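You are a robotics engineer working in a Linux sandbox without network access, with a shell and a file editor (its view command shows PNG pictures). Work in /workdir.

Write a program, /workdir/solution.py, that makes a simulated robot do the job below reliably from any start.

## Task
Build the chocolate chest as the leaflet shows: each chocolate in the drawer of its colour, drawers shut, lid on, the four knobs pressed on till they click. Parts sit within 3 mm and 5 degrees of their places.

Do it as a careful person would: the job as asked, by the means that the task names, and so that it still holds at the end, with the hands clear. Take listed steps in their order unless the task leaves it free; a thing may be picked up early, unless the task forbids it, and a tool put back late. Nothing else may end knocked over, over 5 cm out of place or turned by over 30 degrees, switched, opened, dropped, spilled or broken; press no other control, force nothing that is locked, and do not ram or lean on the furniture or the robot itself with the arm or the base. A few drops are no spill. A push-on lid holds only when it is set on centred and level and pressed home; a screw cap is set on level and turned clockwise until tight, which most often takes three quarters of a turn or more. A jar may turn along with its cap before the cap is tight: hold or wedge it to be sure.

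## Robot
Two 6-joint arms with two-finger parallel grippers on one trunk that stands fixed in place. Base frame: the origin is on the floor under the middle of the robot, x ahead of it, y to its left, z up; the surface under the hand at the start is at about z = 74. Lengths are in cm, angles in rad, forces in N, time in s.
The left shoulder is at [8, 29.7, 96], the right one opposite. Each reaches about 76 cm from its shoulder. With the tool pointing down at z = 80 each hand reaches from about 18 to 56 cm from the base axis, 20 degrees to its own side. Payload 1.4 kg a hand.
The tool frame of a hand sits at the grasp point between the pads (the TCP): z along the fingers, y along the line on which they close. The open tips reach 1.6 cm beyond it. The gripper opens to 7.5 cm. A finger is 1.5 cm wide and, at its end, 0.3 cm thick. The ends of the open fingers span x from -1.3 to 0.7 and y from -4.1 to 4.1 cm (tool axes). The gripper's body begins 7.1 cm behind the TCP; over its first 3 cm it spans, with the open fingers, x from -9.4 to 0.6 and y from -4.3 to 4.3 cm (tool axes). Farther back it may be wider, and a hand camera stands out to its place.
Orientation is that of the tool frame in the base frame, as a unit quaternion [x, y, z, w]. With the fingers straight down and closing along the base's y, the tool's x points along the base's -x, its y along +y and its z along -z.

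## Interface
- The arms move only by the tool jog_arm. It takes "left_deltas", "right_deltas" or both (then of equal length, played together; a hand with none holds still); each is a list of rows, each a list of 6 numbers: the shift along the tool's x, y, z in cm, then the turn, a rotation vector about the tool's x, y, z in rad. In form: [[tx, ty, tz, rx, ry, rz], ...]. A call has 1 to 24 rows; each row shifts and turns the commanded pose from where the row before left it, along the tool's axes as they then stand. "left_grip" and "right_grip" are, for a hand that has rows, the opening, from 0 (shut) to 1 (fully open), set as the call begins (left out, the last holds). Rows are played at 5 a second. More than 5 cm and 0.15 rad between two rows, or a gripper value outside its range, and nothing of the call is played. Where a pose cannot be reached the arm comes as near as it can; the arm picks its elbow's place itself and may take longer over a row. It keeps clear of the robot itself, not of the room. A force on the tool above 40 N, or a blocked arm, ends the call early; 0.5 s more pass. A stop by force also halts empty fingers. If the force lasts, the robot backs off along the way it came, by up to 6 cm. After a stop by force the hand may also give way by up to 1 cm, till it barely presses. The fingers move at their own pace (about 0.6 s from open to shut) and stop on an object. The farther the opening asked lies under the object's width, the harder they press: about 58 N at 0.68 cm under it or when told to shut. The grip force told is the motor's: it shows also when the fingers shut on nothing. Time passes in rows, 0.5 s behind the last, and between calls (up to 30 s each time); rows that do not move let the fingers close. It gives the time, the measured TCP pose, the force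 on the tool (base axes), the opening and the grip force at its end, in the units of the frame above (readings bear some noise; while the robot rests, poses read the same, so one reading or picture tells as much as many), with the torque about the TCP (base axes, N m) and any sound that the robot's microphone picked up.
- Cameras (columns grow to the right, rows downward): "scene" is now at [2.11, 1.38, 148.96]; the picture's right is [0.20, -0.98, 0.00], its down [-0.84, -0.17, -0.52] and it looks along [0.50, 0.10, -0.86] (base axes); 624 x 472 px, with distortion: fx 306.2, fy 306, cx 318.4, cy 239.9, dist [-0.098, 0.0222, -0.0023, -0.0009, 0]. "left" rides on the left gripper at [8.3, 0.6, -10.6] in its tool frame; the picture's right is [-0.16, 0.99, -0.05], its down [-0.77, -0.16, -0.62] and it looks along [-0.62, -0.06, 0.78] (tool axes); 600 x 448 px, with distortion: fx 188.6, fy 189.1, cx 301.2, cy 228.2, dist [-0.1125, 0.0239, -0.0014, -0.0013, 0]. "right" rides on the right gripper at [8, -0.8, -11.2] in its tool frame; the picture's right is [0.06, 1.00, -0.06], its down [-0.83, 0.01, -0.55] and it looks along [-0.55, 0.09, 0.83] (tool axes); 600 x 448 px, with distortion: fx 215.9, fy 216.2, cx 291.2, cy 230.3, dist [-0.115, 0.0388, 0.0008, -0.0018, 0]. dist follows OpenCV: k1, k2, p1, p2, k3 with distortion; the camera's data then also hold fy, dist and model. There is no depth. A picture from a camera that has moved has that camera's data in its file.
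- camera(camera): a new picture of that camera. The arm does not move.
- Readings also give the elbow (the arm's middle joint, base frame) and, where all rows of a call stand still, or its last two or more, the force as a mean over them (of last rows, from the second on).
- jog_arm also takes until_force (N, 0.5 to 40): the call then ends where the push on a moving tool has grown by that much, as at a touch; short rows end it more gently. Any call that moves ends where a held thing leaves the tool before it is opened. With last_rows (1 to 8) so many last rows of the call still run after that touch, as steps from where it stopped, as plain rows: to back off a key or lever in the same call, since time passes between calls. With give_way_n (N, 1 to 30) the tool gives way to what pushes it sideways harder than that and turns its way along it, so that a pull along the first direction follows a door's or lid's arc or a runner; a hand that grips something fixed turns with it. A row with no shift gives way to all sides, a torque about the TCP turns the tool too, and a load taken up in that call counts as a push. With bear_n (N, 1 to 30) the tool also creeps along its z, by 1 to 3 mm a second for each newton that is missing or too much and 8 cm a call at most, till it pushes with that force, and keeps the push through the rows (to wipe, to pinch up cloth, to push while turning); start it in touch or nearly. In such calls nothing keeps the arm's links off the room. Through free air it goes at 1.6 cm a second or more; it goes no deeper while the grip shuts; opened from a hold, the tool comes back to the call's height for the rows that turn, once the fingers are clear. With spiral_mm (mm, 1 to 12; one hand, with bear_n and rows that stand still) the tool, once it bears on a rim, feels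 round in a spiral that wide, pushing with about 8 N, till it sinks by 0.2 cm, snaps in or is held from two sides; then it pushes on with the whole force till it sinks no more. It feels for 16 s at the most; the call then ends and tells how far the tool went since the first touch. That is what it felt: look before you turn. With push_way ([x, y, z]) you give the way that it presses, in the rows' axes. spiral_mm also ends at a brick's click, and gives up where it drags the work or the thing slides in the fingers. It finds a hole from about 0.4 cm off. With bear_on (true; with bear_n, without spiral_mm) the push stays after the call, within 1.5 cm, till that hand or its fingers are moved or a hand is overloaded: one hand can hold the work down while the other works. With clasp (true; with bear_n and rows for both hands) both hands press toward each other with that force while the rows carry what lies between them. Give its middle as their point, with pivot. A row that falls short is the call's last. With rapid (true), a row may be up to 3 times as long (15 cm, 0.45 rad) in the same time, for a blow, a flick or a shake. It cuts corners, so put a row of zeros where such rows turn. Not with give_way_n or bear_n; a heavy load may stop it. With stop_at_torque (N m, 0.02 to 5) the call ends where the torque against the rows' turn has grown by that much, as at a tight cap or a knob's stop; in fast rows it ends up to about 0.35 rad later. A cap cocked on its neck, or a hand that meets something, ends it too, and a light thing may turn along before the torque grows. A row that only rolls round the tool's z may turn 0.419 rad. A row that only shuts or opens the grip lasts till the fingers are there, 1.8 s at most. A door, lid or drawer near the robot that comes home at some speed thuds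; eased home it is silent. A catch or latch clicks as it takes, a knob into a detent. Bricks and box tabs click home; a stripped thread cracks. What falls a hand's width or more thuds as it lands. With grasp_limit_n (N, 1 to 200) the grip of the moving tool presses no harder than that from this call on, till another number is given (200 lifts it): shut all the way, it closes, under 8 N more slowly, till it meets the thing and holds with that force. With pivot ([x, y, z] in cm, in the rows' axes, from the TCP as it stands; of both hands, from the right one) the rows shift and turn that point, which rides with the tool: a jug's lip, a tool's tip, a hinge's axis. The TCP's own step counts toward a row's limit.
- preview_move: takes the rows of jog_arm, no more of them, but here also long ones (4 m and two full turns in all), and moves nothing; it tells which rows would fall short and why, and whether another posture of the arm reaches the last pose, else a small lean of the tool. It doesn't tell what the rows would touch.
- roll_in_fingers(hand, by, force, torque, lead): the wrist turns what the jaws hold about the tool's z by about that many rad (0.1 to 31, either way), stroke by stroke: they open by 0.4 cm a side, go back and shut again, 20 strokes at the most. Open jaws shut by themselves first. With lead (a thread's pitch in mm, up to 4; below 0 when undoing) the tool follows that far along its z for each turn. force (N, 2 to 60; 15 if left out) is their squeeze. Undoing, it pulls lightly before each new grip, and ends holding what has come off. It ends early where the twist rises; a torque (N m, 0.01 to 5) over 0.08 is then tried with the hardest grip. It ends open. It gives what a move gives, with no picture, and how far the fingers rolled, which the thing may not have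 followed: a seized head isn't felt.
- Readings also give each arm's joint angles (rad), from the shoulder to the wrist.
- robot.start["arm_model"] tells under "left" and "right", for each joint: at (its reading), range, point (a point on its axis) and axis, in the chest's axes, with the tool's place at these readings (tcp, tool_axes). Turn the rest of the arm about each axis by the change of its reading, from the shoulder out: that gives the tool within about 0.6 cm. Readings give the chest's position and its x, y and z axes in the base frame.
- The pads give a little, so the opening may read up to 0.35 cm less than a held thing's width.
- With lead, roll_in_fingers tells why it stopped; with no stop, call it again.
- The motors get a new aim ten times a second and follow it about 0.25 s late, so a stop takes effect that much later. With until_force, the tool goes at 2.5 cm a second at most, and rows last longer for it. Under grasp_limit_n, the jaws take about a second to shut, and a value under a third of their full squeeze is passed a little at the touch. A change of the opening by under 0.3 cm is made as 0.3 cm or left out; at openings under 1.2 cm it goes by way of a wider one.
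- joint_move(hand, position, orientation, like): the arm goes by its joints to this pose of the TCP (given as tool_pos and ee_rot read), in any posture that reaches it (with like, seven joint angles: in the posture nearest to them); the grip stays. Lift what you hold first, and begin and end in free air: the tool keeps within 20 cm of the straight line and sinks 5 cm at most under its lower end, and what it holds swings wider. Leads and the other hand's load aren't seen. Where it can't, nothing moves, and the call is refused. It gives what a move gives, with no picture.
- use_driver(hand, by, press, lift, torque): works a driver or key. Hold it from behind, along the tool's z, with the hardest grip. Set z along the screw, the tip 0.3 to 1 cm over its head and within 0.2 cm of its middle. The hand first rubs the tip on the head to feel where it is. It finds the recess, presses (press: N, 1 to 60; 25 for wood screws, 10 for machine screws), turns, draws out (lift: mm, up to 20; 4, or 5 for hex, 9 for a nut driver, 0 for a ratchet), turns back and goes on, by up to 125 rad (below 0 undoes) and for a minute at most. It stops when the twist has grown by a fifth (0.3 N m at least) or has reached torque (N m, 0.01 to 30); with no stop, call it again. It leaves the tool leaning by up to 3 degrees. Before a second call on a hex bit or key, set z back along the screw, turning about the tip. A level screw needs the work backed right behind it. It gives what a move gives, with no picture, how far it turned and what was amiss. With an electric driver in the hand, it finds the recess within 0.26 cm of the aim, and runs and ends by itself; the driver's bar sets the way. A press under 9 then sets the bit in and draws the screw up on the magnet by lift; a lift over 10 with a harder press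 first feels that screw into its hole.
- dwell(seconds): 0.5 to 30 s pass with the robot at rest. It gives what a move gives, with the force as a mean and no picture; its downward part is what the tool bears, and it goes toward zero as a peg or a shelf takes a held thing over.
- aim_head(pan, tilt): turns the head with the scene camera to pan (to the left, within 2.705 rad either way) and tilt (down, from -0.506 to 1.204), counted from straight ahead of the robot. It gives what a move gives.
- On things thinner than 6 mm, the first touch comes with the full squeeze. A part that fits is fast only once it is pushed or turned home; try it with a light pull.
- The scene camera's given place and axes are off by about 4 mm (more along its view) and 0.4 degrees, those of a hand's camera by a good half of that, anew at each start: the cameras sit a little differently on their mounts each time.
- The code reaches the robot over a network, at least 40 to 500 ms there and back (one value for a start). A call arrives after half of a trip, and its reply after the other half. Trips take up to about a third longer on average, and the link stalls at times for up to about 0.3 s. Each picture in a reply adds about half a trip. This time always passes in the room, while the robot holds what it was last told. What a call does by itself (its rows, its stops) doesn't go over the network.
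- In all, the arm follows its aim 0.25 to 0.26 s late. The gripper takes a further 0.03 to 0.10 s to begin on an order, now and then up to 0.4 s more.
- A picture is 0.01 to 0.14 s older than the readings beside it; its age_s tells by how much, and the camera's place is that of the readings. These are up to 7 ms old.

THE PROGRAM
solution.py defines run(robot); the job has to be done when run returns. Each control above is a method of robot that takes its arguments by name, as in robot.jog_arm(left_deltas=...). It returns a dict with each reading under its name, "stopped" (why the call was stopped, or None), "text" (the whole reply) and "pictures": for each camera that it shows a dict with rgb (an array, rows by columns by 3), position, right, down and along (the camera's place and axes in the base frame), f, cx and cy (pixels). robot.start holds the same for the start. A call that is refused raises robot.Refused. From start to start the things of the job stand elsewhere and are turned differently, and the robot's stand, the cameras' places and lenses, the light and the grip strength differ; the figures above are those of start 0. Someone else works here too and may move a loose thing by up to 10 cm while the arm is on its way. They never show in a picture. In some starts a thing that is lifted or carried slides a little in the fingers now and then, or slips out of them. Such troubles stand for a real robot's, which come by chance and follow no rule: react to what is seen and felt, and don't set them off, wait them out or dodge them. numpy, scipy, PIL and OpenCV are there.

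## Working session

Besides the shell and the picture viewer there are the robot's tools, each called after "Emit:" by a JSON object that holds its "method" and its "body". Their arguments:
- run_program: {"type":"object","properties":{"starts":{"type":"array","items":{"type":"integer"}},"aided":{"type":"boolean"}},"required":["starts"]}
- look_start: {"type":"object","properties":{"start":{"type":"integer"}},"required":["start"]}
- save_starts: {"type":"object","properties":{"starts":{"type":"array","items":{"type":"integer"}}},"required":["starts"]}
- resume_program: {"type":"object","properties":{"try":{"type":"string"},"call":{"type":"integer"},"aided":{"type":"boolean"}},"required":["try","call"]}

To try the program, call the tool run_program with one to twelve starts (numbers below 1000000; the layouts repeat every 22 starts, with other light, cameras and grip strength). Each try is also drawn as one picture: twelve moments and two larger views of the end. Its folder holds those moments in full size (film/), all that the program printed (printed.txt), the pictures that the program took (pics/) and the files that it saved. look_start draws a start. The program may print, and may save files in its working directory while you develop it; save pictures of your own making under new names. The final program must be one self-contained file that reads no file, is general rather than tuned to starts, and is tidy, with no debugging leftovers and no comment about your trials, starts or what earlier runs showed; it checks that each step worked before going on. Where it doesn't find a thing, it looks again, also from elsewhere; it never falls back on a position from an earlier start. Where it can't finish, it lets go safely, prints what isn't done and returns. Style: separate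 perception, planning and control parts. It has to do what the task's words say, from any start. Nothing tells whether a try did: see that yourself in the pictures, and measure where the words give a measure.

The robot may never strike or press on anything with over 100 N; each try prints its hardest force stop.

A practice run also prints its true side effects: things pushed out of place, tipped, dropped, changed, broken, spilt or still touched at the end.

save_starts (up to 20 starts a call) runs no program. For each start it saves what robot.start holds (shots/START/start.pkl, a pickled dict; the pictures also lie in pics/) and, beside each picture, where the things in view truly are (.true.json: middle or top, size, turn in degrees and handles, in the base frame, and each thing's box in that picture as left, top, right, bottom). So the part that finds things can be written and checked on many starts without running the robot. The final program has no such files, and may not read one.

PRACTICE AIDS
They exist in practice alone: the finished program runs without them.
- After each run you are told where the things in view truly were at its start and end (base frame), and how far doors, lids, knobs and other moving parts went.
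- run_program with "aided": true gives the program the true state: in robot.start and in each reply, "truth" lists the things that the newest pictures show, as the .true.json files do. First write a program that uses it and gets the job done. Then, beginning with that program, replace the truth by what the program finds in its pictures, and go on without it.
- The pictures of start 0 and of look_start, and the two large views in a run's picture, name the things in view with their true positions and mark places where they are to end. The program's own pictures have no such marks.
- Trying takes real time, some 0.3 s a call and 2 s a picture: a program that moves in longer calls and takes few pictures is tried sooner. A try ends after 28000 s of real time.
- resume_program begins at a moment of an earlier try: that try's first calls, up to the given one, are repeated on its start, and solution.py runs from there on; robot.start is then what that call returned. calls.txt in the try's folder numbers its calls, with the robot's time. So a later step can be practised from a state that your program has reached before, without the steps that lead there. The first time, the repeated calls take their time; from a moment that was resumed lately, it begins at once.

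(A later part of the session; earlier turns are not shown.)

```bash
cd /workdir; cat src/l_fitting.py src/m_job.py src/i_ways.py
```

```text
# =============================================================================
# Skills 3: fitting parts into the chest
# =============================================================================

PRESS_FORCES = (4, 7, 10, 13, 16, 20)


class Fitter(Worker):
    def place_on(self, parent, local):
        return self.belief.pose(parent) @ self.belief.scaled(local)

    def watch(self, arm, part, *others):
        view = self.look(arm, part, *others, self.carcass)
        if part.parent == arm.hand:
            self.check_hold(arm, part, view)
        if view.denies(self.carcass) and not track_part(view, self.carcass, 2.0):
            raise Trouble("the chest is not where it was")
        return view

    def go_to_chest(self, arm, tool, opening=None):
        """Travel to the chest, and make sure that nobody has moved it meanwhile."""
        chest, before = self.carcass, self.belief.pose(self.carcass)
        self.go(arm, tool, opening)
        view = self.look(arm, chest, *filter(None, [arm.holding()]))
        if (view.denies(chest) and not track_part(view, chest, 2.0)
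                or separation(before, self.belief.pose(chest))[0] > 1.5):
            self.survey()
            raise Trouble("the chest has been moved")

    def look_from_side(self, arm, plate):
        """A hand sees a plate that it holds only edge on, so the other hand looks at its face."""
        helper, T = self.arms[other(arm.hand)], self.belief.pose(plate)
        q = plan_view(self.belief, helper.hand, T[:3, 3] + Z, 29, along=T[:3, 0])
        if q is not None and helper.travel(q, FULLY_OPEN):
            self.belief.loosen(plate, freedom(plate) * 0.3)
            self.look(helper, plate, self.carcass)
        self.park([helper.hand])

    def steer(self, arm, part, parent, local, points, step):
        """Move, look and correct till points of the held part are where `local` puts them."""
        def goal():
            place = self.place_on(parent, local)
            tool = place @ inv(part.local)
            return tool, gauge(tool, apply(place, points * self.belief.scale),
                               self.belief.pose(parent)[:3, :3], step.tolerance)

        chest = self.belief.pose(self.carcass)
        for _ in range(4 if step.free else 2):
            tool, care = goal()
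            if step.free:
                arm.trim(tool, care * 1.2)
            else:
                arm.glide([tool], step=0.35, care=care)
            self.watch(arm, part, parent)
            if arm.miss(*goal()) < 1:
                return True
            if separation(chest, self.belief.pose(self.carcass))[0] > 0.35:
                return False
        return step.free and arm.miss(*goal()) < 2.5

    def guide(self, arm, step, aim, turn):
        """Lead a held part through the stages of its way; False where it catches."""
        part, parent = step.part, step.parent
        self.watch(arm, part, parent)
        if part is self.divider:
            self.look_from_side(arm, part)
        if part.kind == "knob":
            self.back_chest(parent)
        self.link.clicks, points = 0, apply(inv(turn), step.way.points)
        through = all(self.steer(arm, part, parent, aim @ stage_.offset @ turn, points, stage_)
                      for stage_ in step.way.stages[1:])
        if part.kind != "knob":
            return through
        part.fast = (through or self.link.clicks > 0) and self.press_home(arm, part, parent)
        return part.fast

    def insert(self, step):
        """Fetch a part and put it into its seat; where it catches, draw back and aim anew."""
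        belief, part, parent, seat, way = self.belief, *step
        seating = plan_seating(belief, part, self.place_on(parent, seat), way)
        arm = self.fetch(part, lambda hand, grasp: seating(hand, grasp)[0])
        turn = seating(arm.hand, arm.grasp)[1]

        def tool_at(stage_):
            return self.place_on(parent, seat @ stage_.offset @ turn) @ inv(part.local)

        self.go_to_chest(arm, tool_at(way.stages[0]))
        rest = belief.scaled(seat) @ pose(R=rot_z(yaw_of(turn)))
        part.haunt, is_in = None if part is self.divider else (parent, rest), False
        for step_aside in (0, 1, -1, 2, -2):
            try:
                is_in = self.guide(arm, step, seat @ pose(way.doubt * step_aside), turn)
            finally:
                if not is_in and arm.holding():
                    arm.glide([tool_at(stage_) for stage_ in way.stages[1::-1]])
            if is_in:
                short = (inv(self.place_on(parent, seat)) @ belief.pose(part))[1, 3]
                self.let_go(arm, part, parent, shifted(rest, Y * short * (part.kind == "drawer")),
                            way.spare, way.retreat)
                return self.check_seat(arm, part)
        part.tumbled = part.is_round
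        raise Trouble(f"the {part.name} does not go in")

    def check_seat(self, arm, part):
        """Look at a part that has been let go; from above, if it does not show from here."""
        view = self.watch(arm, part, part.parent)
        if not view.confirms(part):
            view = self.inspect(part, hand=arm.hand, along=Z)
        if view.denies(part) and view.fits[part].fill < 0.8:
            self.belief.lose(part)
            raise Trouble(f"the {part.name} has not stayed in its seat")

    def back_chest(self, drawer):
        """Set the right hand's fingertips against the back wall, behind a drawer's peg."""
        belief, arm, chest = self.belief, self.arms["right"], self.carcass
        tool, opening = plan_backing(belief, chest, drawer)
        if tool is None:
            raise Trouble("the right hand does not get behind the chest")
        if (np.array(separation(arm.tool, belief.pose(chest) @ tool)) > (1.5, 0.1)).any():
            self.go(arm, belief.pose(chest) @ shifted(tool, 1.2 * Y), opening)
        self.look(arm, chest)
        arm.glide([belief.pose(chest) @ shifted(tool, -0.05 * Y)], step=0.4)
        self.look(arm, chest)

    def press_home(self, arm, knob, drawer):
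        """Press a knob against the backing hand, ever harder till it clicks.

        If no click is heard, a light pull tells: a knob that is fast takes the drawer along.
        """
        backer, push = self.arms["right"], self.belief.pose(self.carcass)[:3, 1]
        rest = {arm: arm.q, backer: backer.q}
        for force in PRESS_FORCES:
            if self.link.clicks or not clasp(rest, {arm: push * force, backer: -push * force}):
                break
        clasp(rest, dict.fromkeys(rest, np.zeros(3)))
        if self.link.clicks:
            return True
        arm.glide([shifted(arm.tool, -0.9 * push)], step=0.3)
        self.watch(arm, knob, drawer)
        return separation(self.belief.pose(knob), self.place_on(drawer, PEG))[0] < 0.15

    def push_home(self, step):
        """Push a part that lies in the chest to the back, with both fingertips."""
        belief, arm, part, push = self.belief, self.use("left"), step.part, step.way.push
        seat = belief.scaled(step.seat)
        tips = seat @ pose(push.point * belief.scale, tool_axes(QUARTER, rad(44)))

        def tool(ahead, up=0.0):
            return belief.pose(self.carcass) @ shifted(tips, (0, ahead, up)) @ pose((0.6, 0, -FINGER_TIP))

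        for beyond in (0.15, 0.3, 0.45):
            start = min(part.local[1, 3] - seat[1, 3], 0) - 1.2
            start -= 1.9 * any(kin.kind == "knob" for kin in belief.family(part))
            self.go(arm, tool(start), push.opening)
            arm.trim(tool(start), tool_gauge(tool(start), (0.1 + 0.1 * push.opening, ) * 2 + (0.3,)))
            arm.glide([tool(beyond)], step=0.35, care=tool_gauge(tool(beyond), 0.2))
            belief.put(part, self.carcass, seat, freedom(part) * 0.2)
            arm.glide([tool(start), tool(start - 0.5, 3.0)], step=1.5)
            self.go(arm, belief.pose(self.carcass) @ seat @ push.lookout, FULLY_OPEN)
            self.check_seat(arm, part)
            if self.sits(step):
                return
        belief.attach(part, None)
        raise Trouble(f"the {part.name} does not go home")

    def sits(self, step):
        """Whether a part was in its seat when last seen. It cannot be too deep or too far back."""
        part = step.part
        off = inv(self.belief.scaled(step.seat)) @ part.local
        distance = norm(np.clip(off[:3, 3], (-1, -1, 0), (1, part.is_round, 1)))
        return (part.located and part.parent is step.parent and not part.tumbled
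                and (part.fast or part.kind != "knob")
                and distance < (0.18 if step.way.push else 0.28) and tilt_of(off) < rad(4)
                and norm(off[:3, 3]) < 0.6)


# =============================================================================
# The job
# =============================================================================

Step = namedtuple("Step", "part parent seat way")
TRIES = 10
OTHER_GAZES = (dict(pan=0.15, tilt=0.65), dict(pan=0.6, tilt=0.8), dict(pan=-0.25, tilt=0.8))


class Builder(Fitter):
    def __init__(self, robot):
        super().__init__(robot)
        self.steps, self.divider_kept = [], False

    def prepare(self):
        """Read the leaflet, find the parts and learn the errors of both arms."""
        for hand in HANDS:
            self.arms[hand].sweep([PARKED[hand]])
        self.steps = self.leaflet_steps(self.read_order())
        self.survey()
        for hand in HANDS:
            self.calibrate(self.use(hand))

    def read_order(self):
        votes = Counter()
        for gaze in (OVERVIEW, *OTHER_GAZES):
            self.link.call("aim_head", **gaze)
            votes.update(read_leaflet(self.view("scene")))
            (order, best), (_, second) = votes.most_common(2)
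            if best > 1.15 * second:
                self.link.call("aim_head", **OVERVIEW)
                return order
        raise Trouble("the leaflet cannot be read")

    def leaflet_steps(self, order):
        """What the leaflet shows, in its order; `order` gives each bay's colour."""
        def frame_step(part):
            return Step(part, self.carcass, SEATS[part.kind], WAYS_IN[part.kind])

        def row_steps(bays, way):
            drawers = [Step(self.drawers[order[bay]], self.carcass, BAYS[bay], way) for bay in bays]
            return drawers + [Step(self.chocolates[order[bay]], self.drawers[order[bay]], CUP,
                                   WAYS_IN["chocolate"]) for bay in bays]

        return [frame_step(self.divider), *row_steps((1, 0), WAYS_IN["lower drawer"]),
                frame_step(self.shelf), *row_steps((3, 2), WAYS_IN["upper drawer"]),
                frame_step(self.lid),
                *(Step(knob, self.drawers[order[bay]], PEG, WAYS_IN["knob"])
                  for knob, bay in zip(self.knobs, (1, 0, 3, 2)))]

    def make_room(self, wanted):
        """Have the chest stand at its building place, with nothing but `wanted` near its front."""
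        belief, chest = self.belief, self.carcass
        self.locate(chest)
        if self.home is None:
            self.home = plan_home(belief, chest, self.table)
        self.home[2, 3] = belief.table
        astray = (np.array(separation(belief.pose(chest), self.home)) > (2.5, 0.2)).any()
        astray &= self.lid.parent is not chest
        place, margin = (self.home, 2.0) if astray else (belief.pose(chest), 1.0)
        for part in in_the_way(belief, chest, place, margin):
            if part is not self.stand and (astray or part is not wanted):
                self.move(part, self.stations(part))
        if astray:
            self.move(chest, [(self.home, 0)])

    def fit(self, step):
        part = step.part
        for earlier in self.steps[:[s.part for s in self.steps].index(part)]:
            if earlier.part.parent is not earlier.parent:
                self.fit(earlier)
        self.locate(part)
        self.make_room(part)
        if part is self.divider and part.parent is None and abs(self.belief.pose(part)[2, 0]) > 0.75:
            self.hold_out(part)
        if not (self.sits(step) or step.way.push and part.parent is step.parent):
            self.insert(step)
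        if step.way.push:
            self.push_home(step)
        if part.kind == "chocolate" and not self.sits(step):
            self.belief.lose(part)
            self.locate(part)
        if not self.sits(step):
            part.tumbled = part.kind == "chocolate"
            raise Trouble(f"the {part.name} does not sit right")

    def check_front(self):
        """Look at the finished chest, and put right what has moved."""
        arm, chest = self.use("left"), self.carcass
        lookout = pose((0, -8.5, 10.5), tool_axes(QUARTER, rad(35)))
        self.go_to_chest(arm, self.belief.pose(chest) @ lookout, FULLY_OPEN)
        self.watch(arm, self.lid, *self.drawers.values())
        for step in self.steps:
            if step.part.kind in ("drawer", "lid") and not self.sits(step):
                self.fit(step)

    def recover(self):
        """Empty the hands and see anew where everything is.

        The divider cannot stand by itself, so it gets a second chance in the hand.
        """
        for arm in self.arms.values():
            if arm.holding() is self.divider:
                self.divider_kept = not self.divider_kept
                if self.divider_kept:
                    continue
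            if arm.holding():
                self.put_aside(arm)
        self.survey()
        for part in self.belief.parts:
            if part.tumbled:
                self.locate(part)

    def persist(self, action, *arguments):
        """Try again after a setback, or after a picture that the fitting could make nothing of."""
        for attempt in range(TRIES):
            try:
                if attempt and self.steps:
                    self.recover()
                return action(*arguments)
            except (Trouble, ValueError, ArithmeticError, cv2.error) as trouble:
                print(f"Setback: {trouble}.")
        raise Trouble("too many setbacks in one step")

    def build(self):
        self.persist(self.prepare)
        for step in self.steps:
            self.persist(self.fit, step)
        self.persist(self.check_front)

    def clear_hands(self):
        for arm in self.arms.values():
            with suppress(Trouble):
                if arm.holding():
                    self.put_aside(arm)
        with suppress(Trouble):
            self.park()


def run(robot):
    builder = Builder(robot)
    try:
        builder.build()
        print("The chest is built.")
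    except Trouble as trouble:
        missing = [step.part.name for step in builder.steps if not builder.sits(step)]
        print(f"Stopped: {trouble}. Not done: {', '.join(missing) or 'the checks'}.")
    finally:
        builder.clear_hands()


# =============================================================================
# Planning 3: the way of each part into its seat
# =============================================================================

def stage(y, z, tilt, tolerance, free=False):
    """A pose short of the seat, with the far edge `tilt` degrees down; `free` if nothing touches."""
    return SimpleNamespace(offset=pose((0, y, z), rot_x(-rad(tilt))), free=free,
                           tolerance=np.array(tolerance))


def way_in(points, stages, hands, spare, retreat=None, doubt=(0.04, 0, 0), push=None):
    """`points` on the part are steered through `stages`; new tries are off by steps of `doubt`."""
    return SimpleNamespace(points=np.array(points, float), stages=stages, hands=hands, spare=spare,
                           retreat=retreat, doubt=np.array(doubt), push=push)


def last_push(point, opening, lookout):
    """The fingertips push the part home at `point`; then the hand looks at it from `lookout`."""
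    return SimpleNamespace(point=np.array(point), opening=opening, lookout=lookout)


def foot(x, y):
    return [(-x, y, 0), (x, y, 0), (-x, -y, 0), (x, -y, 0)]


def drawer_way(sticking_out):
    return way_in(foot(2.6, 3.3), [
        stage(-8.3, 1.0, 0, 1.0),
        stage(-7.3, 0.5, 0, [(0.045, 0.2, 0.15)] * 2 + [(0.08, 0.2, 0.2)] * 2, free=True),
        stage(-5.8, 0.45, 0, (0.15, 0.4, 0.3)),
        stage(-4.5, 0.3, 0, (0.2, 0.45, 0.3)),
        stage(-sticking_out, 0.05, 0, (0.2, 0.4, 0.3))], ("left",), 1.2,
        push=last_push(PEG[:3, 3], 2.8, pose((0, -3.5, 9.5), tool_axes(QUARTER, rad(15)))))


WAYS_IN = {
    "divider": way_in([(0, 3.2, 0), (0, 3.2, 3.4), (0, -3.2, 0)], [
        stage(-6.0, 5.5, 5, 1.0),
        stage(-0.3, 4.1, 5, [(0.03, 0.13, 0.15), (0.07, 0.2, 0.3), (0.1, 0.3, 0.3)], free=True),
        stage(-0.3, 2.9, 5, (0.15, 0.3, 0.4)),
        stage(0.2, 1.5, 1.5, (0.12, 0.35, 0.4)),
        stage(0.35, 0.05, 1.2, (0.15, 0.7, 0.28))], ("left",), 1.2,
        push=last_push((0, -3.22, 1.6), 0.0, pose((-6, -4.5, 9), tool_axes(rad(62), rad(22))))),
    "lower drawer": drawer_way(2.6),
    "upper drawer": drawer_way(1.95),
    "shelf": way_in(foot(6.0, 3.2), [
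        stage(-1.0, 7.0, 6, 1.0),
        stage(-0.35, 5.55, 6, [(0.04, 0.15, 0.15)] * 2 + [(0.06, 0.2, 0.2)] * 2, free=True),
        stage(-0.35, 4.4, 6, (0.15, 0.3, 0.3)),
        stage(0.15, 4.35, 4, (0.15, 0.3, 0.3)),
        stage(0.15, 3.2, 0, (0.2, 0.35, 0.45)),
        stage(0.0, -0.2, 0, (0.2, 0.3, 0.5))], ("left",), 1.5),
    "lid": way_in(foot(6.6, 3.8), [
        stage(0.4, 3.4, 7, 1.0),
        stage(0.4, 1.8, 7, [(0.05, 0.17, 0.17)] * 2 + [(0.07, 0.2, 0.2)] * 2, free=True),
        stage(0.4, 0.85, 7, (0.15, 0.3, 0.3)),
        stage(-0.2, 0.8, 6, (0.15, 0.3, 0.3)),
        stage(-0.15, -0.25, 0, (0.25, 0.35, 0.55))], HANDS, 2.0, Z),
    "chocolate": way_in([(0, 0, 0)], [
        stage(-0.07, 4.2, 0, 1.0),
        stage(-0.07, 3.4, 0, (0.12, 0.2, 0.4), free=True),
        stage(-0.07, 1.2, 0, (0.07, 0.1, 0.2), free=True),
        stage(-0.07, 0.45, 0, (0.15, 0.25, 0.35)),
        stage(0, 0.2, 0, (0.2, 0.5, 0.3))], HANDS, 0.45, Z, (0.04, 0.08, 0)),
    "knob": way_in([(0, 0, 0), (0, 0, 1.8)], [
        stage(1.8, 2.2, 0, 1.0),
        stage(0.05, 0.85, 0, [(0.04, 0.15, 0.05), (0.08, 0.2, 0.09)], free=True),
        stage(0.12, -0.15, 0, (0.2, 0.45, 0.32))], ("left",), 1.5, None, (0.02, 0.06, 0)),
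}


def seatings(kind):
    """The ways (turn, cost) in which a part may be held while it goes into its seat."""
    if kind == "chocolate":
        return [(pose(Z * 1.3 * rad(lean), rot_z(rad(yaw)) @ rot_x(side * rad(lean))), cost)
                for lean, cost in ((0, 0.0), (6, 0.3), (11, 0.7))
                for side in (1, -1)[:1 + bool(lean)] for yaw in (-10, -5, 0, 5, 10, 170, 175, 180, 185, 190)]
    if kind == "knob":
        return [(pose(R=rot_z(QUARTER)), 0.0)]
    return [(np.eye(4), 0.0)] + [(HALF_TURN, 0.0)] * (kind != "drawer")


def plan_seating(belief, part, seat, way):
    """A function that gives the cost and the turn of the best seating for a hand and a grasp."""
    known = {}
    rooms = {hand: Room(belief, hand, {part: None}, False) for hand in way.hands}
    first, last = (seat @ belief.scaled(way.stages[k].offset) for k in (0, -1))

    def cost_of(hand, grasp, turn):
        before = posture(belief, hand, first @ turn @ tool_in_part(grasp, belief.scale))
        if before is None:
            return None
        cost = grasp_cost(rooms[hand], grasp, last @ turn, 0.15, way.spare, way.retreat)
        return None if cost is None else cost + 2 * posture_cost(before)

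    def best(hand, grasp):
        if (hand not in way.hands or grasp.style in ("wall", "ends", "edges")
                or part.kind == "chocolate" and grasp.pitch not in (0, 10)):
            return None, None
        even = pose(R=rot_z(-grasp.heading * part.is_round))
        key = hand, *(even @ tool_in_part(grasp, 1)).round(3).ravel()
        if key not in known:
            choices = [(cost + toll + 0.8 * (1 + ((turn @ even)[:3, :3] @ grasp.axes)[0, 1]), turn)
                       for turn, toll in seatings(part.kind)
                       if (cost := cost_of(hand, grasp, turn @ even)) is not None]
            known[key] = min(choices, key=lambda choice: choice[0], default=(None, np.eye(4)))
        return known[key][0], known[key][1] @ even

    return best


def plan_backing(belief, carcass, drawer):
    """The right hand's pose on the chest, and its opening, with both fingertips behind a peg."""
    x, _, z = apply(drawer.local, PEG[:3, 3] * belief.scale)
    room, choices = Room(belief, "right"), []
    for (slant, opening), lean in itertools.product(((15, 4.5), (25, 3.6), (35, 2.8), (45, 2.2)),
                                                    (-25, -15)):
        tips = pose((x, BACK_WALL * belief.scale, z), rot_y(rad(slant)) @ tool_axes(QUARTER, rad(lean)))
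        tool = tips @ pose((-0.6, 0, -FINGER_TIP))
        q = posture(belief, "right", belief.pose(carcass) @ shifted(tool, 1.2 * Y))
        if q is not None:
            crowding = 0.5 - room.clearance(q, opening, limit=0.5)
            choices.append((posture_cost(q) + 0.04 * (slant + lean) + 6 * crowding, tool, opening))
    return min(choices, key=lambda choice: choice[0], default=(0, None, None))[1:]
```

```bash
cd /workdir; cat src/b_solids.py src/c_models.py; grep -n "robot_bodies" -A14 src/e_belief.py | head -40
```

```text
# =============================================================================
# Models: every thing is a set of coloured convex solids
# =============================================================================

COLOURS = ("table", "white", "pink", "gold", "red", "green", "blue", "purple", "wood", "black",
           "unknown")
COLOUR = {name: i for i, name in enumerate(COLOURS)}
FLAVOURS = ("red", "green", "blue", "purple")
MAX_PLANES = 14


def solid(colour, corners, planes, edges=(), is_round=False, traced=True):
    padding = np.tile([0.0, 0.0, 0.0, -1e3], (MAX_PLANES - len(planes), 1))
    return SimpleNamespace(colour=COLOUR[colour], corners=corners, edges=edges, is_round=is_round,
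                           planes=np.vstack([planes, padding]), traced=traced)


def box(colour, xs, ys, zs, traced=True):
    spans = np.sort(np.array([xs, ys, zs], float), axis=1)
    corners = np.array(list(itertools.product(*spans)))
    planes = np.vstack([np.c_[-np.eye(3), spans[:, 0]], np.c_[np.eye(3), -spans[:, 1]]])
    edges = [(i, i | bit) for bit in (4, 2, 1) for i in range(8) if not i & bit]
    return solid(colour, corners, planes, edges, traced=traced)


def turned(colour, profile, frame=np.eye(4), traced=True):
    """A convex body of revolution about the frame's z; `profile` lists (radius, height)."""
    angles = np.arange(32) * math.pi / 16
    circle = np.c_[np.cos(angles), np.sin(angles), 0 * angles]
    corners = np.vstack([circle * r + Z * h for r, h in profile])
    normals = np.vstack([circle[::4], unit(circle[2::8] + Z), Z, -Z]) @ frame[:3, :3].T
    corners = apply(frame, corners)
    planes = np.c_[normals, -(corners @ normals.T).max(axis=0)]
    return solid(colour, corners, planes, is_round=True, traced=traced)


def hull(colour, corners, traced=False):
    corners = np.array(corners, float)
    shell = ConvexHull(corners)
    faces = np.unique(shell.equations.round(5), axis=0)
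    on_face = abs(corners @ faces[:, :3].T + faces[:, 3]) < 1e-3
    edges = [(i, j) for i, j in itertools.combinations(range(len(corners)), 2)
             if (on_face[i] & on_face[j]).sum() > 1]
    return solid(colour, corners, faces, edges, traced=traced)


class Shape:
    """Solids packed into arrays, with points strewn along their edges."""

    def __init__(self, solids, step=0.35):
        self.solids = solids
        self.planes = np.array([s.planes for s in solids])
        self.colours = np.array([s.colour for s in solids])
        self.traced = np.array([s.traced for s in solids])
        self.is_round = np.array([s.is_round for s in solids])
        self.boxes = np.array([list(itertools.product(*zip(s.corners.min(0), s.corners.max(0))))
                               for s in solids])
        self.low, self.high = self.boxes.min(axis=(0, 1)), self.boxes.max(axis=(0, 1))
        self.middle, self.radius = (self.low + self.high) / 2, norm(self.high - self.low) / 2
        rows = [np.zeros((0, 7))]
        for index, s in enumerate(solids):
            for i, j in s.edges:
                span = s.corners[j] - s.corners[i]
                count = int(norm(span) / step)
                rows.append(np.tile([*s.corners[i], *unit(span), index], (count, 1)))
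                rows[-1][:, :3] += np.outer(np.arange(count) + 0.5, span) / max(count, 1)
        rows = np.vstack(rows)
        self.points, self.tangents, self.owner = rows[:, :3], rows[:, 3:6], rows[:, 6].astype(int)
        skin = np.vstack([s.corners[::1 + s.is_round] for s in solids] + [self.points])
        self.skin = skin[np.sort(np.unique((skin / 0.13).round(), axis=0, return_index=True)[1])]


def moved_planes(planes, T, scale=1.0):
    normals = planes[..., :3] @ T[:3, :3].T
    return np.concatenate([normals, (planes[..., 3] * scale - normals @ T[:3, 3])[..., None]], -1)


def joined(pieces):
    """One shape made of several, each given with its pose."""
    if len(pieces) == 1:
        return pieces[0][0]
    return Shape([SimpleNamespace(**{**vars(s), "corners": apply(T, s.corners),
                                     "planes": moved_planes(s.planes, T)})
                  for shape, T in pieces for s in shape.solids])


def gap_between(a, b, limit):
    """The distance between two bodies, up to `limit`; below 0 where they overlap."""
    for (first, T, scale), (second, U, size) in ((a, b), (b, a)):
        points = apply(inv(U) @ T, first.skin * scale) / size
        reach = max(limit, 0) / size
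        points = points[((points > second.low - reach) & (points < second.high + reach)).all(axis=1)]
        if len(points):
            depth = second.planes[..., :3] @ points.T + second.planes[..., 3:]
            limit = min(limit, depth.max(axis=1).min() * size)
    return limit


# The parts at scale 1. Each has its origin in the middle of its foot and its front toward -y.

def carcass_solids():
    side, wall, front, back, floor, rail, ledge, top = 6.15, 6.47, -3.38, 3.5, 0.79, 1.45, 4.24, 9.04
    solids = [box("white", (-7.49, 7.49), (-4.62, 4.62), (0, floor)),
              box("pink", (-wall, wall), (back, 3.82), (floor, top)),
              box("white", (-0.39, 0.39), (front, -3.14), (floor, rail))]
    for s in (-1, 1):
        solids += [box("pink", (s * side, s * wall), (front, back), (floor, top)),
                   box("white", (s * 5.9, s * side), (front, back), (floor, ledge), traced=False),
                   box("pink", (s * 5.93, s * side), (front, -3.13), (ledge, 8.6), traced=False),
                   box("white", (s * 0.18, s * 0.39), (-3.14, back), (floor, rail)),
                   box("white", (s * 0.18, s * 0.39), (2.7, back), (rail, ledge))]
        solids += [box("white", (s * wall, s * (wall + 0.015)), (y, y + 1.25), (floor, top - 0.01))
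                   for y in -2.79 + 2.367 * np.arange(3)]
    return solids + [box("white", (x, x + 1.25), (3.82, 3.835), (floor, top - 0.01))
                     for x in -5.56 + 2.467 * np.arange(5)]


def drawer_solids(colour):
    return [box(colour, (-2.666, 2.666), (-3.385, -3.065), (0, 3.29)),
            box(colour, (-2.666, 2.666), (3.185, 3.385), (0, 3.29)),
            box(colour, (-2.666, -2.46), (-3.065, 3.185), (0, 3.29)),
            box(colour, (2.46, 2.666), (-3.065, 3.185), (0, 3.29)),
            box(colour, (-2.46, 2.46), (-3.065, 3.185), (0, 0.3), traced=False),
            turned("gold", [(0.2, 0), (0.2, 0.25), (0.2, 0.5)], PEG),
            turned(colour, [(1.73, 0.3), (1.73, 1.01)], pose((0, 0.06, 0)), traced=False)]


def shelf_solids():
    return [box("white", (-6.08, 6.08), (-3.21, 3.21), (0, 0.26)),
            box("white", (-0.36, 0.36), (-3.21, 3.21), (0.26, 3.8)),
            box("white", (-6.08, -5.87), (-3.21, 3.21), (0.26, 3.8)),
            box("white", (5.87, 6.08), (-3.21, 3.21), (0.26, 3.8))]


def lid_solids():
    return [box("pink", (-6.86, 6.86), (-4.0, 4.0), (0, 1.1)),
            box("gold", (-6.87, 6.87), (-0.7, 0.7), (0, 1.11)),
            box("gold", (-0.7, 0.7), (-4.01, 4.01), (0, 1.11)),
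            turned("gold", [(2.2, 1.1), (2.2, 2.2), (1.5, 3.1)], traced=False)]


def stand_solids():
    return [box("wood", (-2.0, 2.0), (-4.5, 4.5), (MAT, STAND_FLOOR)),
            box("wood", (-0.5, -0.2), (-3.8, 3.8), (STAND_FLOOR, 1.8), traced=False),
            box("wood", (0.2, 0.5), (-3.8, 3.8), (STAND_FLOOR, 1.8), traced=False)]


@lru_cache(maxsize=None)
def shape_of(kind, flavour=None):
    if kind == "drawer":
        return Shape(drawer_solids(flavour))
    if kind == "chocolate":
        return Shape([turned(flavour, [(1.33, 0), (1.36, 0.75), (1.36, 1.5), (1.19, 1.89),
                                       (0.76, 2.17), (0.1, 2.27)])])
    if kind == "knob":
        return Shape([turned("gold", [(0.73, 0), (0.733, 0.43), (0.73, 0.86)]),
                      turned("gold", [(0.85, 0.86), (0.853, 1.27), (0.85, 1.68), (0.47, 1.79),
                                      (0.05, 1.84)])])
    if kind == "divider":
        return Shape([box("gold", (-0.14, 0.14), (-3.22, 3.22), (0, 3.44))])
    return Shape({"carcass": carcass_solids, "shelf": shelf_solids, "lid": lid_solids,
                  "stand": stand_solids}[kind]())


MAIN_COLOUR = {"carcass": "pink", "lid": "pink", "shelf": "white"}
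BACK_WALL = 3.83
STAND_FLOOR = 0.65
MAT = 0.09
PEG = pose((0, -3.385, 1.69), rot_x(math.pi / 2))
CUP = pose((0, 0.06, 0.3))
SEATS = {"divider": pose((0, 0.18, 0.79)), "shelf": pose((0, 0.18, 4.24)),
         "lid": pose((0, 0.22, 8.2))}
BAYS = [pose((x, 0.08, z)) for z in (0.79, 4.5) for x in (-3.13, 3.13)]

# The ways in which a part can lie on the table other than upright.
UPRIGHT = np.eye(3)
TIPPED = {"carcass": [rot_x(rad(-95.5)), rot_x(rad(98.5)), rot_y(rad(97)), rot_y(rad(-97))],
          "drawer": [rot_x(-QUARTER), rot_y(QUARTER), rot_y(-QUARTER), rot_y(math.pi)],
          "shelf": [rot_x(QUARTER), rot_y(QUARTER), rot_x(math.pi)],
          "divider": [rot_y(QUARTER)],
          "chocolate": [rot_x(QUARTER), rot_x(math.pi)],
          "knob": [rot_x(QUARTER), rot_x(math.pi)],
          "lid": [], "stand": []}

# The robot. A finger is given by cuts across it: z, its span in x, and its thickness at both edges.

PAD_MIDDLE = -0.05
FINGER_TIP = 1.6
FINGER_CUTS = ((FINGER_TIP, -0.62, 0.5, 0.2, 0.26), (-1.2, -2.6, 0.55, 0.45, 0.82),
               (-4.8, -5.6, 0.6, 1.6, 2.33), (-7.1, -9.2, 0.6, 2.4, 2.5))


def finger_solids(gap, side):
    rings = [[(x, PAD_MIDDLE + side * (gap / 2 + y), z)
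              for x, thick in ((x0, t0), (x1, t1)) for y in (0, thick)]
             for z, x0, x1, t0, t1 in FINGER_CUTS]
    return [hull("black", lower + upper, traced=i == 0)
            for i, (lower, upper) in enumerate(zip(rings, rings[1:]))]


@lru_cache(maxsize=None)
def gripper_shape(gap):
    return Shape(finger_solids(gap, -1) + finger_solids(gap, 1) + [
        box("black", (-9.4, 0.8), (-4.6, 4.6), (-10.1, -6.6), traced=False),
        box("black", (-9.3, -6.5), (-4.6, 4.6), (-6.6, -5.3), traced=False),
        box("black", (-8.2, -0.6), (-3.8, 3.8), (-20, -10.1), traced=False)])


@lru_cache(maxsize=None)
def link_shape(length, radius):
    profile = [(radius, z) for z in np.linspace(-3.5, length + 3.5, 4)]
    return Shape([turned("unknown", profile, traced=False)])


CAMERA_CUT = ((-1.1, -0.1), (-1.1, -1.0), (-0.2, -3.3), (1.7, -3.3), (1.7, -0.1))
CAMERA_SHAPE = Shape([hull("black", [(x, y, z) for x in (-1.7, 1.7) for y, z in CAMERA_CUT],
                           traced=False)], 1.0)


def link_poses(hand, q):
    """The arm's links, and the motor that stands out at the wrist, as cylinders with poses."""
    _, (_, shoulder, elbow, knuckle, wrist, _), axes = chain(hand, q)
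    for start, span, radius in ((shoulder, elbow - shoulder, 5.0), (elbow, knuckle - elbow, 5.5),
                                (knuckle, wrist - knuckle, 5.5), (wrist, 7 * axes[4], 4.0)):
        R = rot_z(math.atan2(span[1], span[0])) @ rot_y(math.acos(unit(span)[2]))
        yield link_shape(round(norm(span)), radius), pose(start, R)
176:    def robot_bodies(self, hand, q=None, gap=None):
177-        """Gripper, camera and links as (shape, pose, scale), as they are or at motor angles q."""
178-        arm = self.arms[hand]
179-        tool = self.pose(hand) if q is None else self.tool_at(hand, q)
180-        links = link_poses(hand, (arm.q if q is None else q) + self[hand, "offset"])
181-        return [(gripper_shape(round(max(arm.gap if gap is None else gap, 0) * 50) / 50), tool, 1),
182-                (CAMERA_SHAPE, tool @ self.mounts[hand], 1)] + [
183-                    (shape, self.base_error(hand) @ T, 1) for shape, T in links]
184-
185-    # The parts
186-
187-    def add_part(self, kind, flavour=None):
188-        part = Part(kind, flavour)
189-        self.parts.append(part)
190-        self.declare(part, np.zeros(6))
```

```bash
cd /workdir; sed -n '/^class Stage/,/^def match_edges/p' src/d_picture.py; grep -n "bodies()" src/*.py dev/*.py | cut -c1-170
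```

```text
class Stage:
    """Bodies in a camera's frame. `placed` lists (shape, pose, scale); `mat` is the table top."""

    def __init__(self, lens, placed, mat):
        self.lens, self.placed = lens, placed
        self.up, self.level = mat[:3, 2], mat[:3, 2] @ mat[:3, 3]
        self.planes = np.vstack([moved_planes(s.planes, T, k) for s, T, k in placed]).astype("f4")
        self.colours = np.concatenate([s.colours for s, _, _ in placed] + [[COLOUR["table"]]])
        counts = [len(s.solids) for s, _, _ in placed]
        self.first = np.cumsum([0] + counts)
        self.body = np.append(np.repeat(np.arange(len(placed)), counts), -1)
        corners = np.vstack([apply(T, s.boxes * k) for s, T, k in placed])
        pixels = lens.project(corners)
        self.low, self.high = pixels.min(axis=1) - 1, pixels.max(axis=1) + 1
        self.low[corners[..., 2].max(axis=1) < NEAR] = 1e9

    def cast(self, pixels, skip=None):
        """Depth, solid (-1 for none) and surface normal of what each pixel shows."""
        u, v = pixels[:, :1], pixels[:, 1:]
        ray, piece = np.nonzero((u > self.low[:, 0]) & (u < self.high[:, 0])
                                & (v > self.low[:, 1]) & (v < self.high[:, 1]))
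        planes = self.planes[piece]
        slope = np.einsum("npk,nk->np", planes[..., :3], self.lens.rays(pixels).astype("f4")[ray])
        slope[abs(slope) < 1e-7] = 1e-7
        reach = -planes[..., 3] / slope
        entries = np.where(slope < 0, reach, -1e9)
        face = entries.argmax(axis=1)
        entry = entries[np.arange(len(face)), face]
        hit = (entry < np.where(slope > 0, reach, 1e9).min(axis=1)) & (entry > 0)
        if skip is not None:
            hit &= piece != skip[ray]
        order = np.nonzero(hit)[0][np.argsort(-entry[hit])]
        depth, shown = np.full(len(pixels), 1e3), np.full(len(pixels), -1)
        normal = np.tile(self.up, (len(pixels), 1))
        depth[ray[order]], shown[ray[order]] = entry[order], piece[order]
        normal[ray[order]] = planes[order, face[order], :3]
        return depth, shown, normal

    def above_mat(self, points):
        return points + np.outer(np.maximum(self.level - points @ self.up, 0), self.up)

    def edge_points(self, index, spacing):
        """Points on a body's edges and round outlines, with their normals in the picture."""
        shape, T, scale = self.placed[index]
        keep = shape.traced[shape.owner]
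        points = self.above_mat(apply(T, shape.points[keep] * scale))
        run = (self.lens.project(points + 0.35 * shape.tangents[keep] @ T[:3, :3].T)
               - self.lens.project(points))
        owner = shape.owner[keep]
        for k in np.nonzero(shape.is_round & shape.traced)[0]:
            corners = self.above_mat(apply(T, shape.solids[k].corners * scale))
            if corners[:, 2].min() < NEAR:
                continue
            rim = corners[cv2.convexHull(self.lens.project(corners).astype("f4"),
                                         returnPoints=False)[:, 0]]
            ahead = np.roll(rim, -1, axis=0)
            for share in (0.25, 0.75):
                points = np.vstack([points, rim + share * (ahead - rim)])
                run = np.vstack([run, (self.lens.project(ahead) - self.lens.project(rim)) / 2])
                owner = np.append(owner, np.full(len(rim), k))
        seen = self.lens.sees(points)
        travelled = np.cumsum(np.minimum(norm(run, axis=1), spacing) * seen) / spacing
        keep = np.diff(np.floor(travelled + 0.5), prepend=0) > 0
        run = unit(run[keep])
        return points[keep], np.c_[run[:, 1], -run[:, 0]], owner[keep]

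    def outline(self, index, spacing=3.0):
        """The visible edge points of a body, with what is to be seen on either side."""
        shape = self.placed[index][0]
        points, normals, owner = self.edge_points(index, spacing)
        pixels, own = self.lens.project(points), owner + self.first[index]
        is_round = shape.is_round[owner]
        steps = np.array([-3.5, -1.7, -0.25, 0.25, 1.7, 3.5])
        probes = pixels + steps[:, None, None] * normals
        depth, shown, facing = (a.reshape(6, len(points), *a.shape[1:]) for a in self.cast(
            probes.reshape(-1, 2), np.tile(np.where(is_round, own, -1), 6)))
        visible = self.cast(pixels, np.where(is_round, own, -1))[0] > points[:, 2] - 0.04
        shown[:3, is_round] = own[is_round]
        colours = self.colours[shown]
        same = colours[2] == colours[3]
        brighter = (facing[3] - facing[2]) @ self.up * (colours[2] != COLOUR["black"])
        foreign = (colours == COLOUR["black"]) & (self.body[shown] != index)
        hidden = (foreign | (colours == COLOUR["unknown"])).any(axis=0)
        foil = is_round & (colours[1] == colours[4]) & (colours[1] != COLOUR["gold"])
        keep = (visible & ~hidden & (shown[2:4] == own).any(axis=0)
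                & (~same | foil | (abs(brighter) > 0.5) & ~is_round))
        keep &= same | (colours[1] != colours[4]) | (abs(brighter) > 0.5)
        return SimpleNamespace(points=points[keep], pixels=pixels[keep], normals=normals[keep],
                               before=colours[1][keep], after=colours[4][keep], foil=foil[keep],
                               polarity=(np.sign(brighter) * (same & ~foil))[keep])


def match_edges(image, outline, reach):
src/f_tracker.py:225:    placed = view.bodies()
src/f_tracker.py:254:    belief, J, placed = view.belief, relative(view, part), view.bodies()
src/f_tracker.py:274:    belief, J, placed = view.belief, relative(view, view.name), view.bodies()
src/f_tracker.py:283:    belief, placed = view.belief, view.bodies()
src/g_search.py:188:    others = [body for thing, body in view.bodies().items() if thing not in belief.family(part)]
src/g_search.py:285:    placed, lens = view.bodies(), view.lens
src/k_skills.py:120:        patches = sightings(view, part, joined(belief.pieces(part)), view.bodies().values(), self.table)
dev/aid.py:23:    placed=view.bodies();st=view.stage(list(placed.values()));c=view.lens.centre
dev/cols.py:18:        placed=v.bodies();st=v.stage(list(placed.values()));keys=list(placed)
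dev/hooks.py:32:    placed=view.bodies()
dev/tsurvey.py:17:            f=Fit(v,(shape_of(*k.split()[::-1]),inv(v.camera()[0])@U,B.scale),list(v.bodies().values()),np.eye(7)*1e-12)
```

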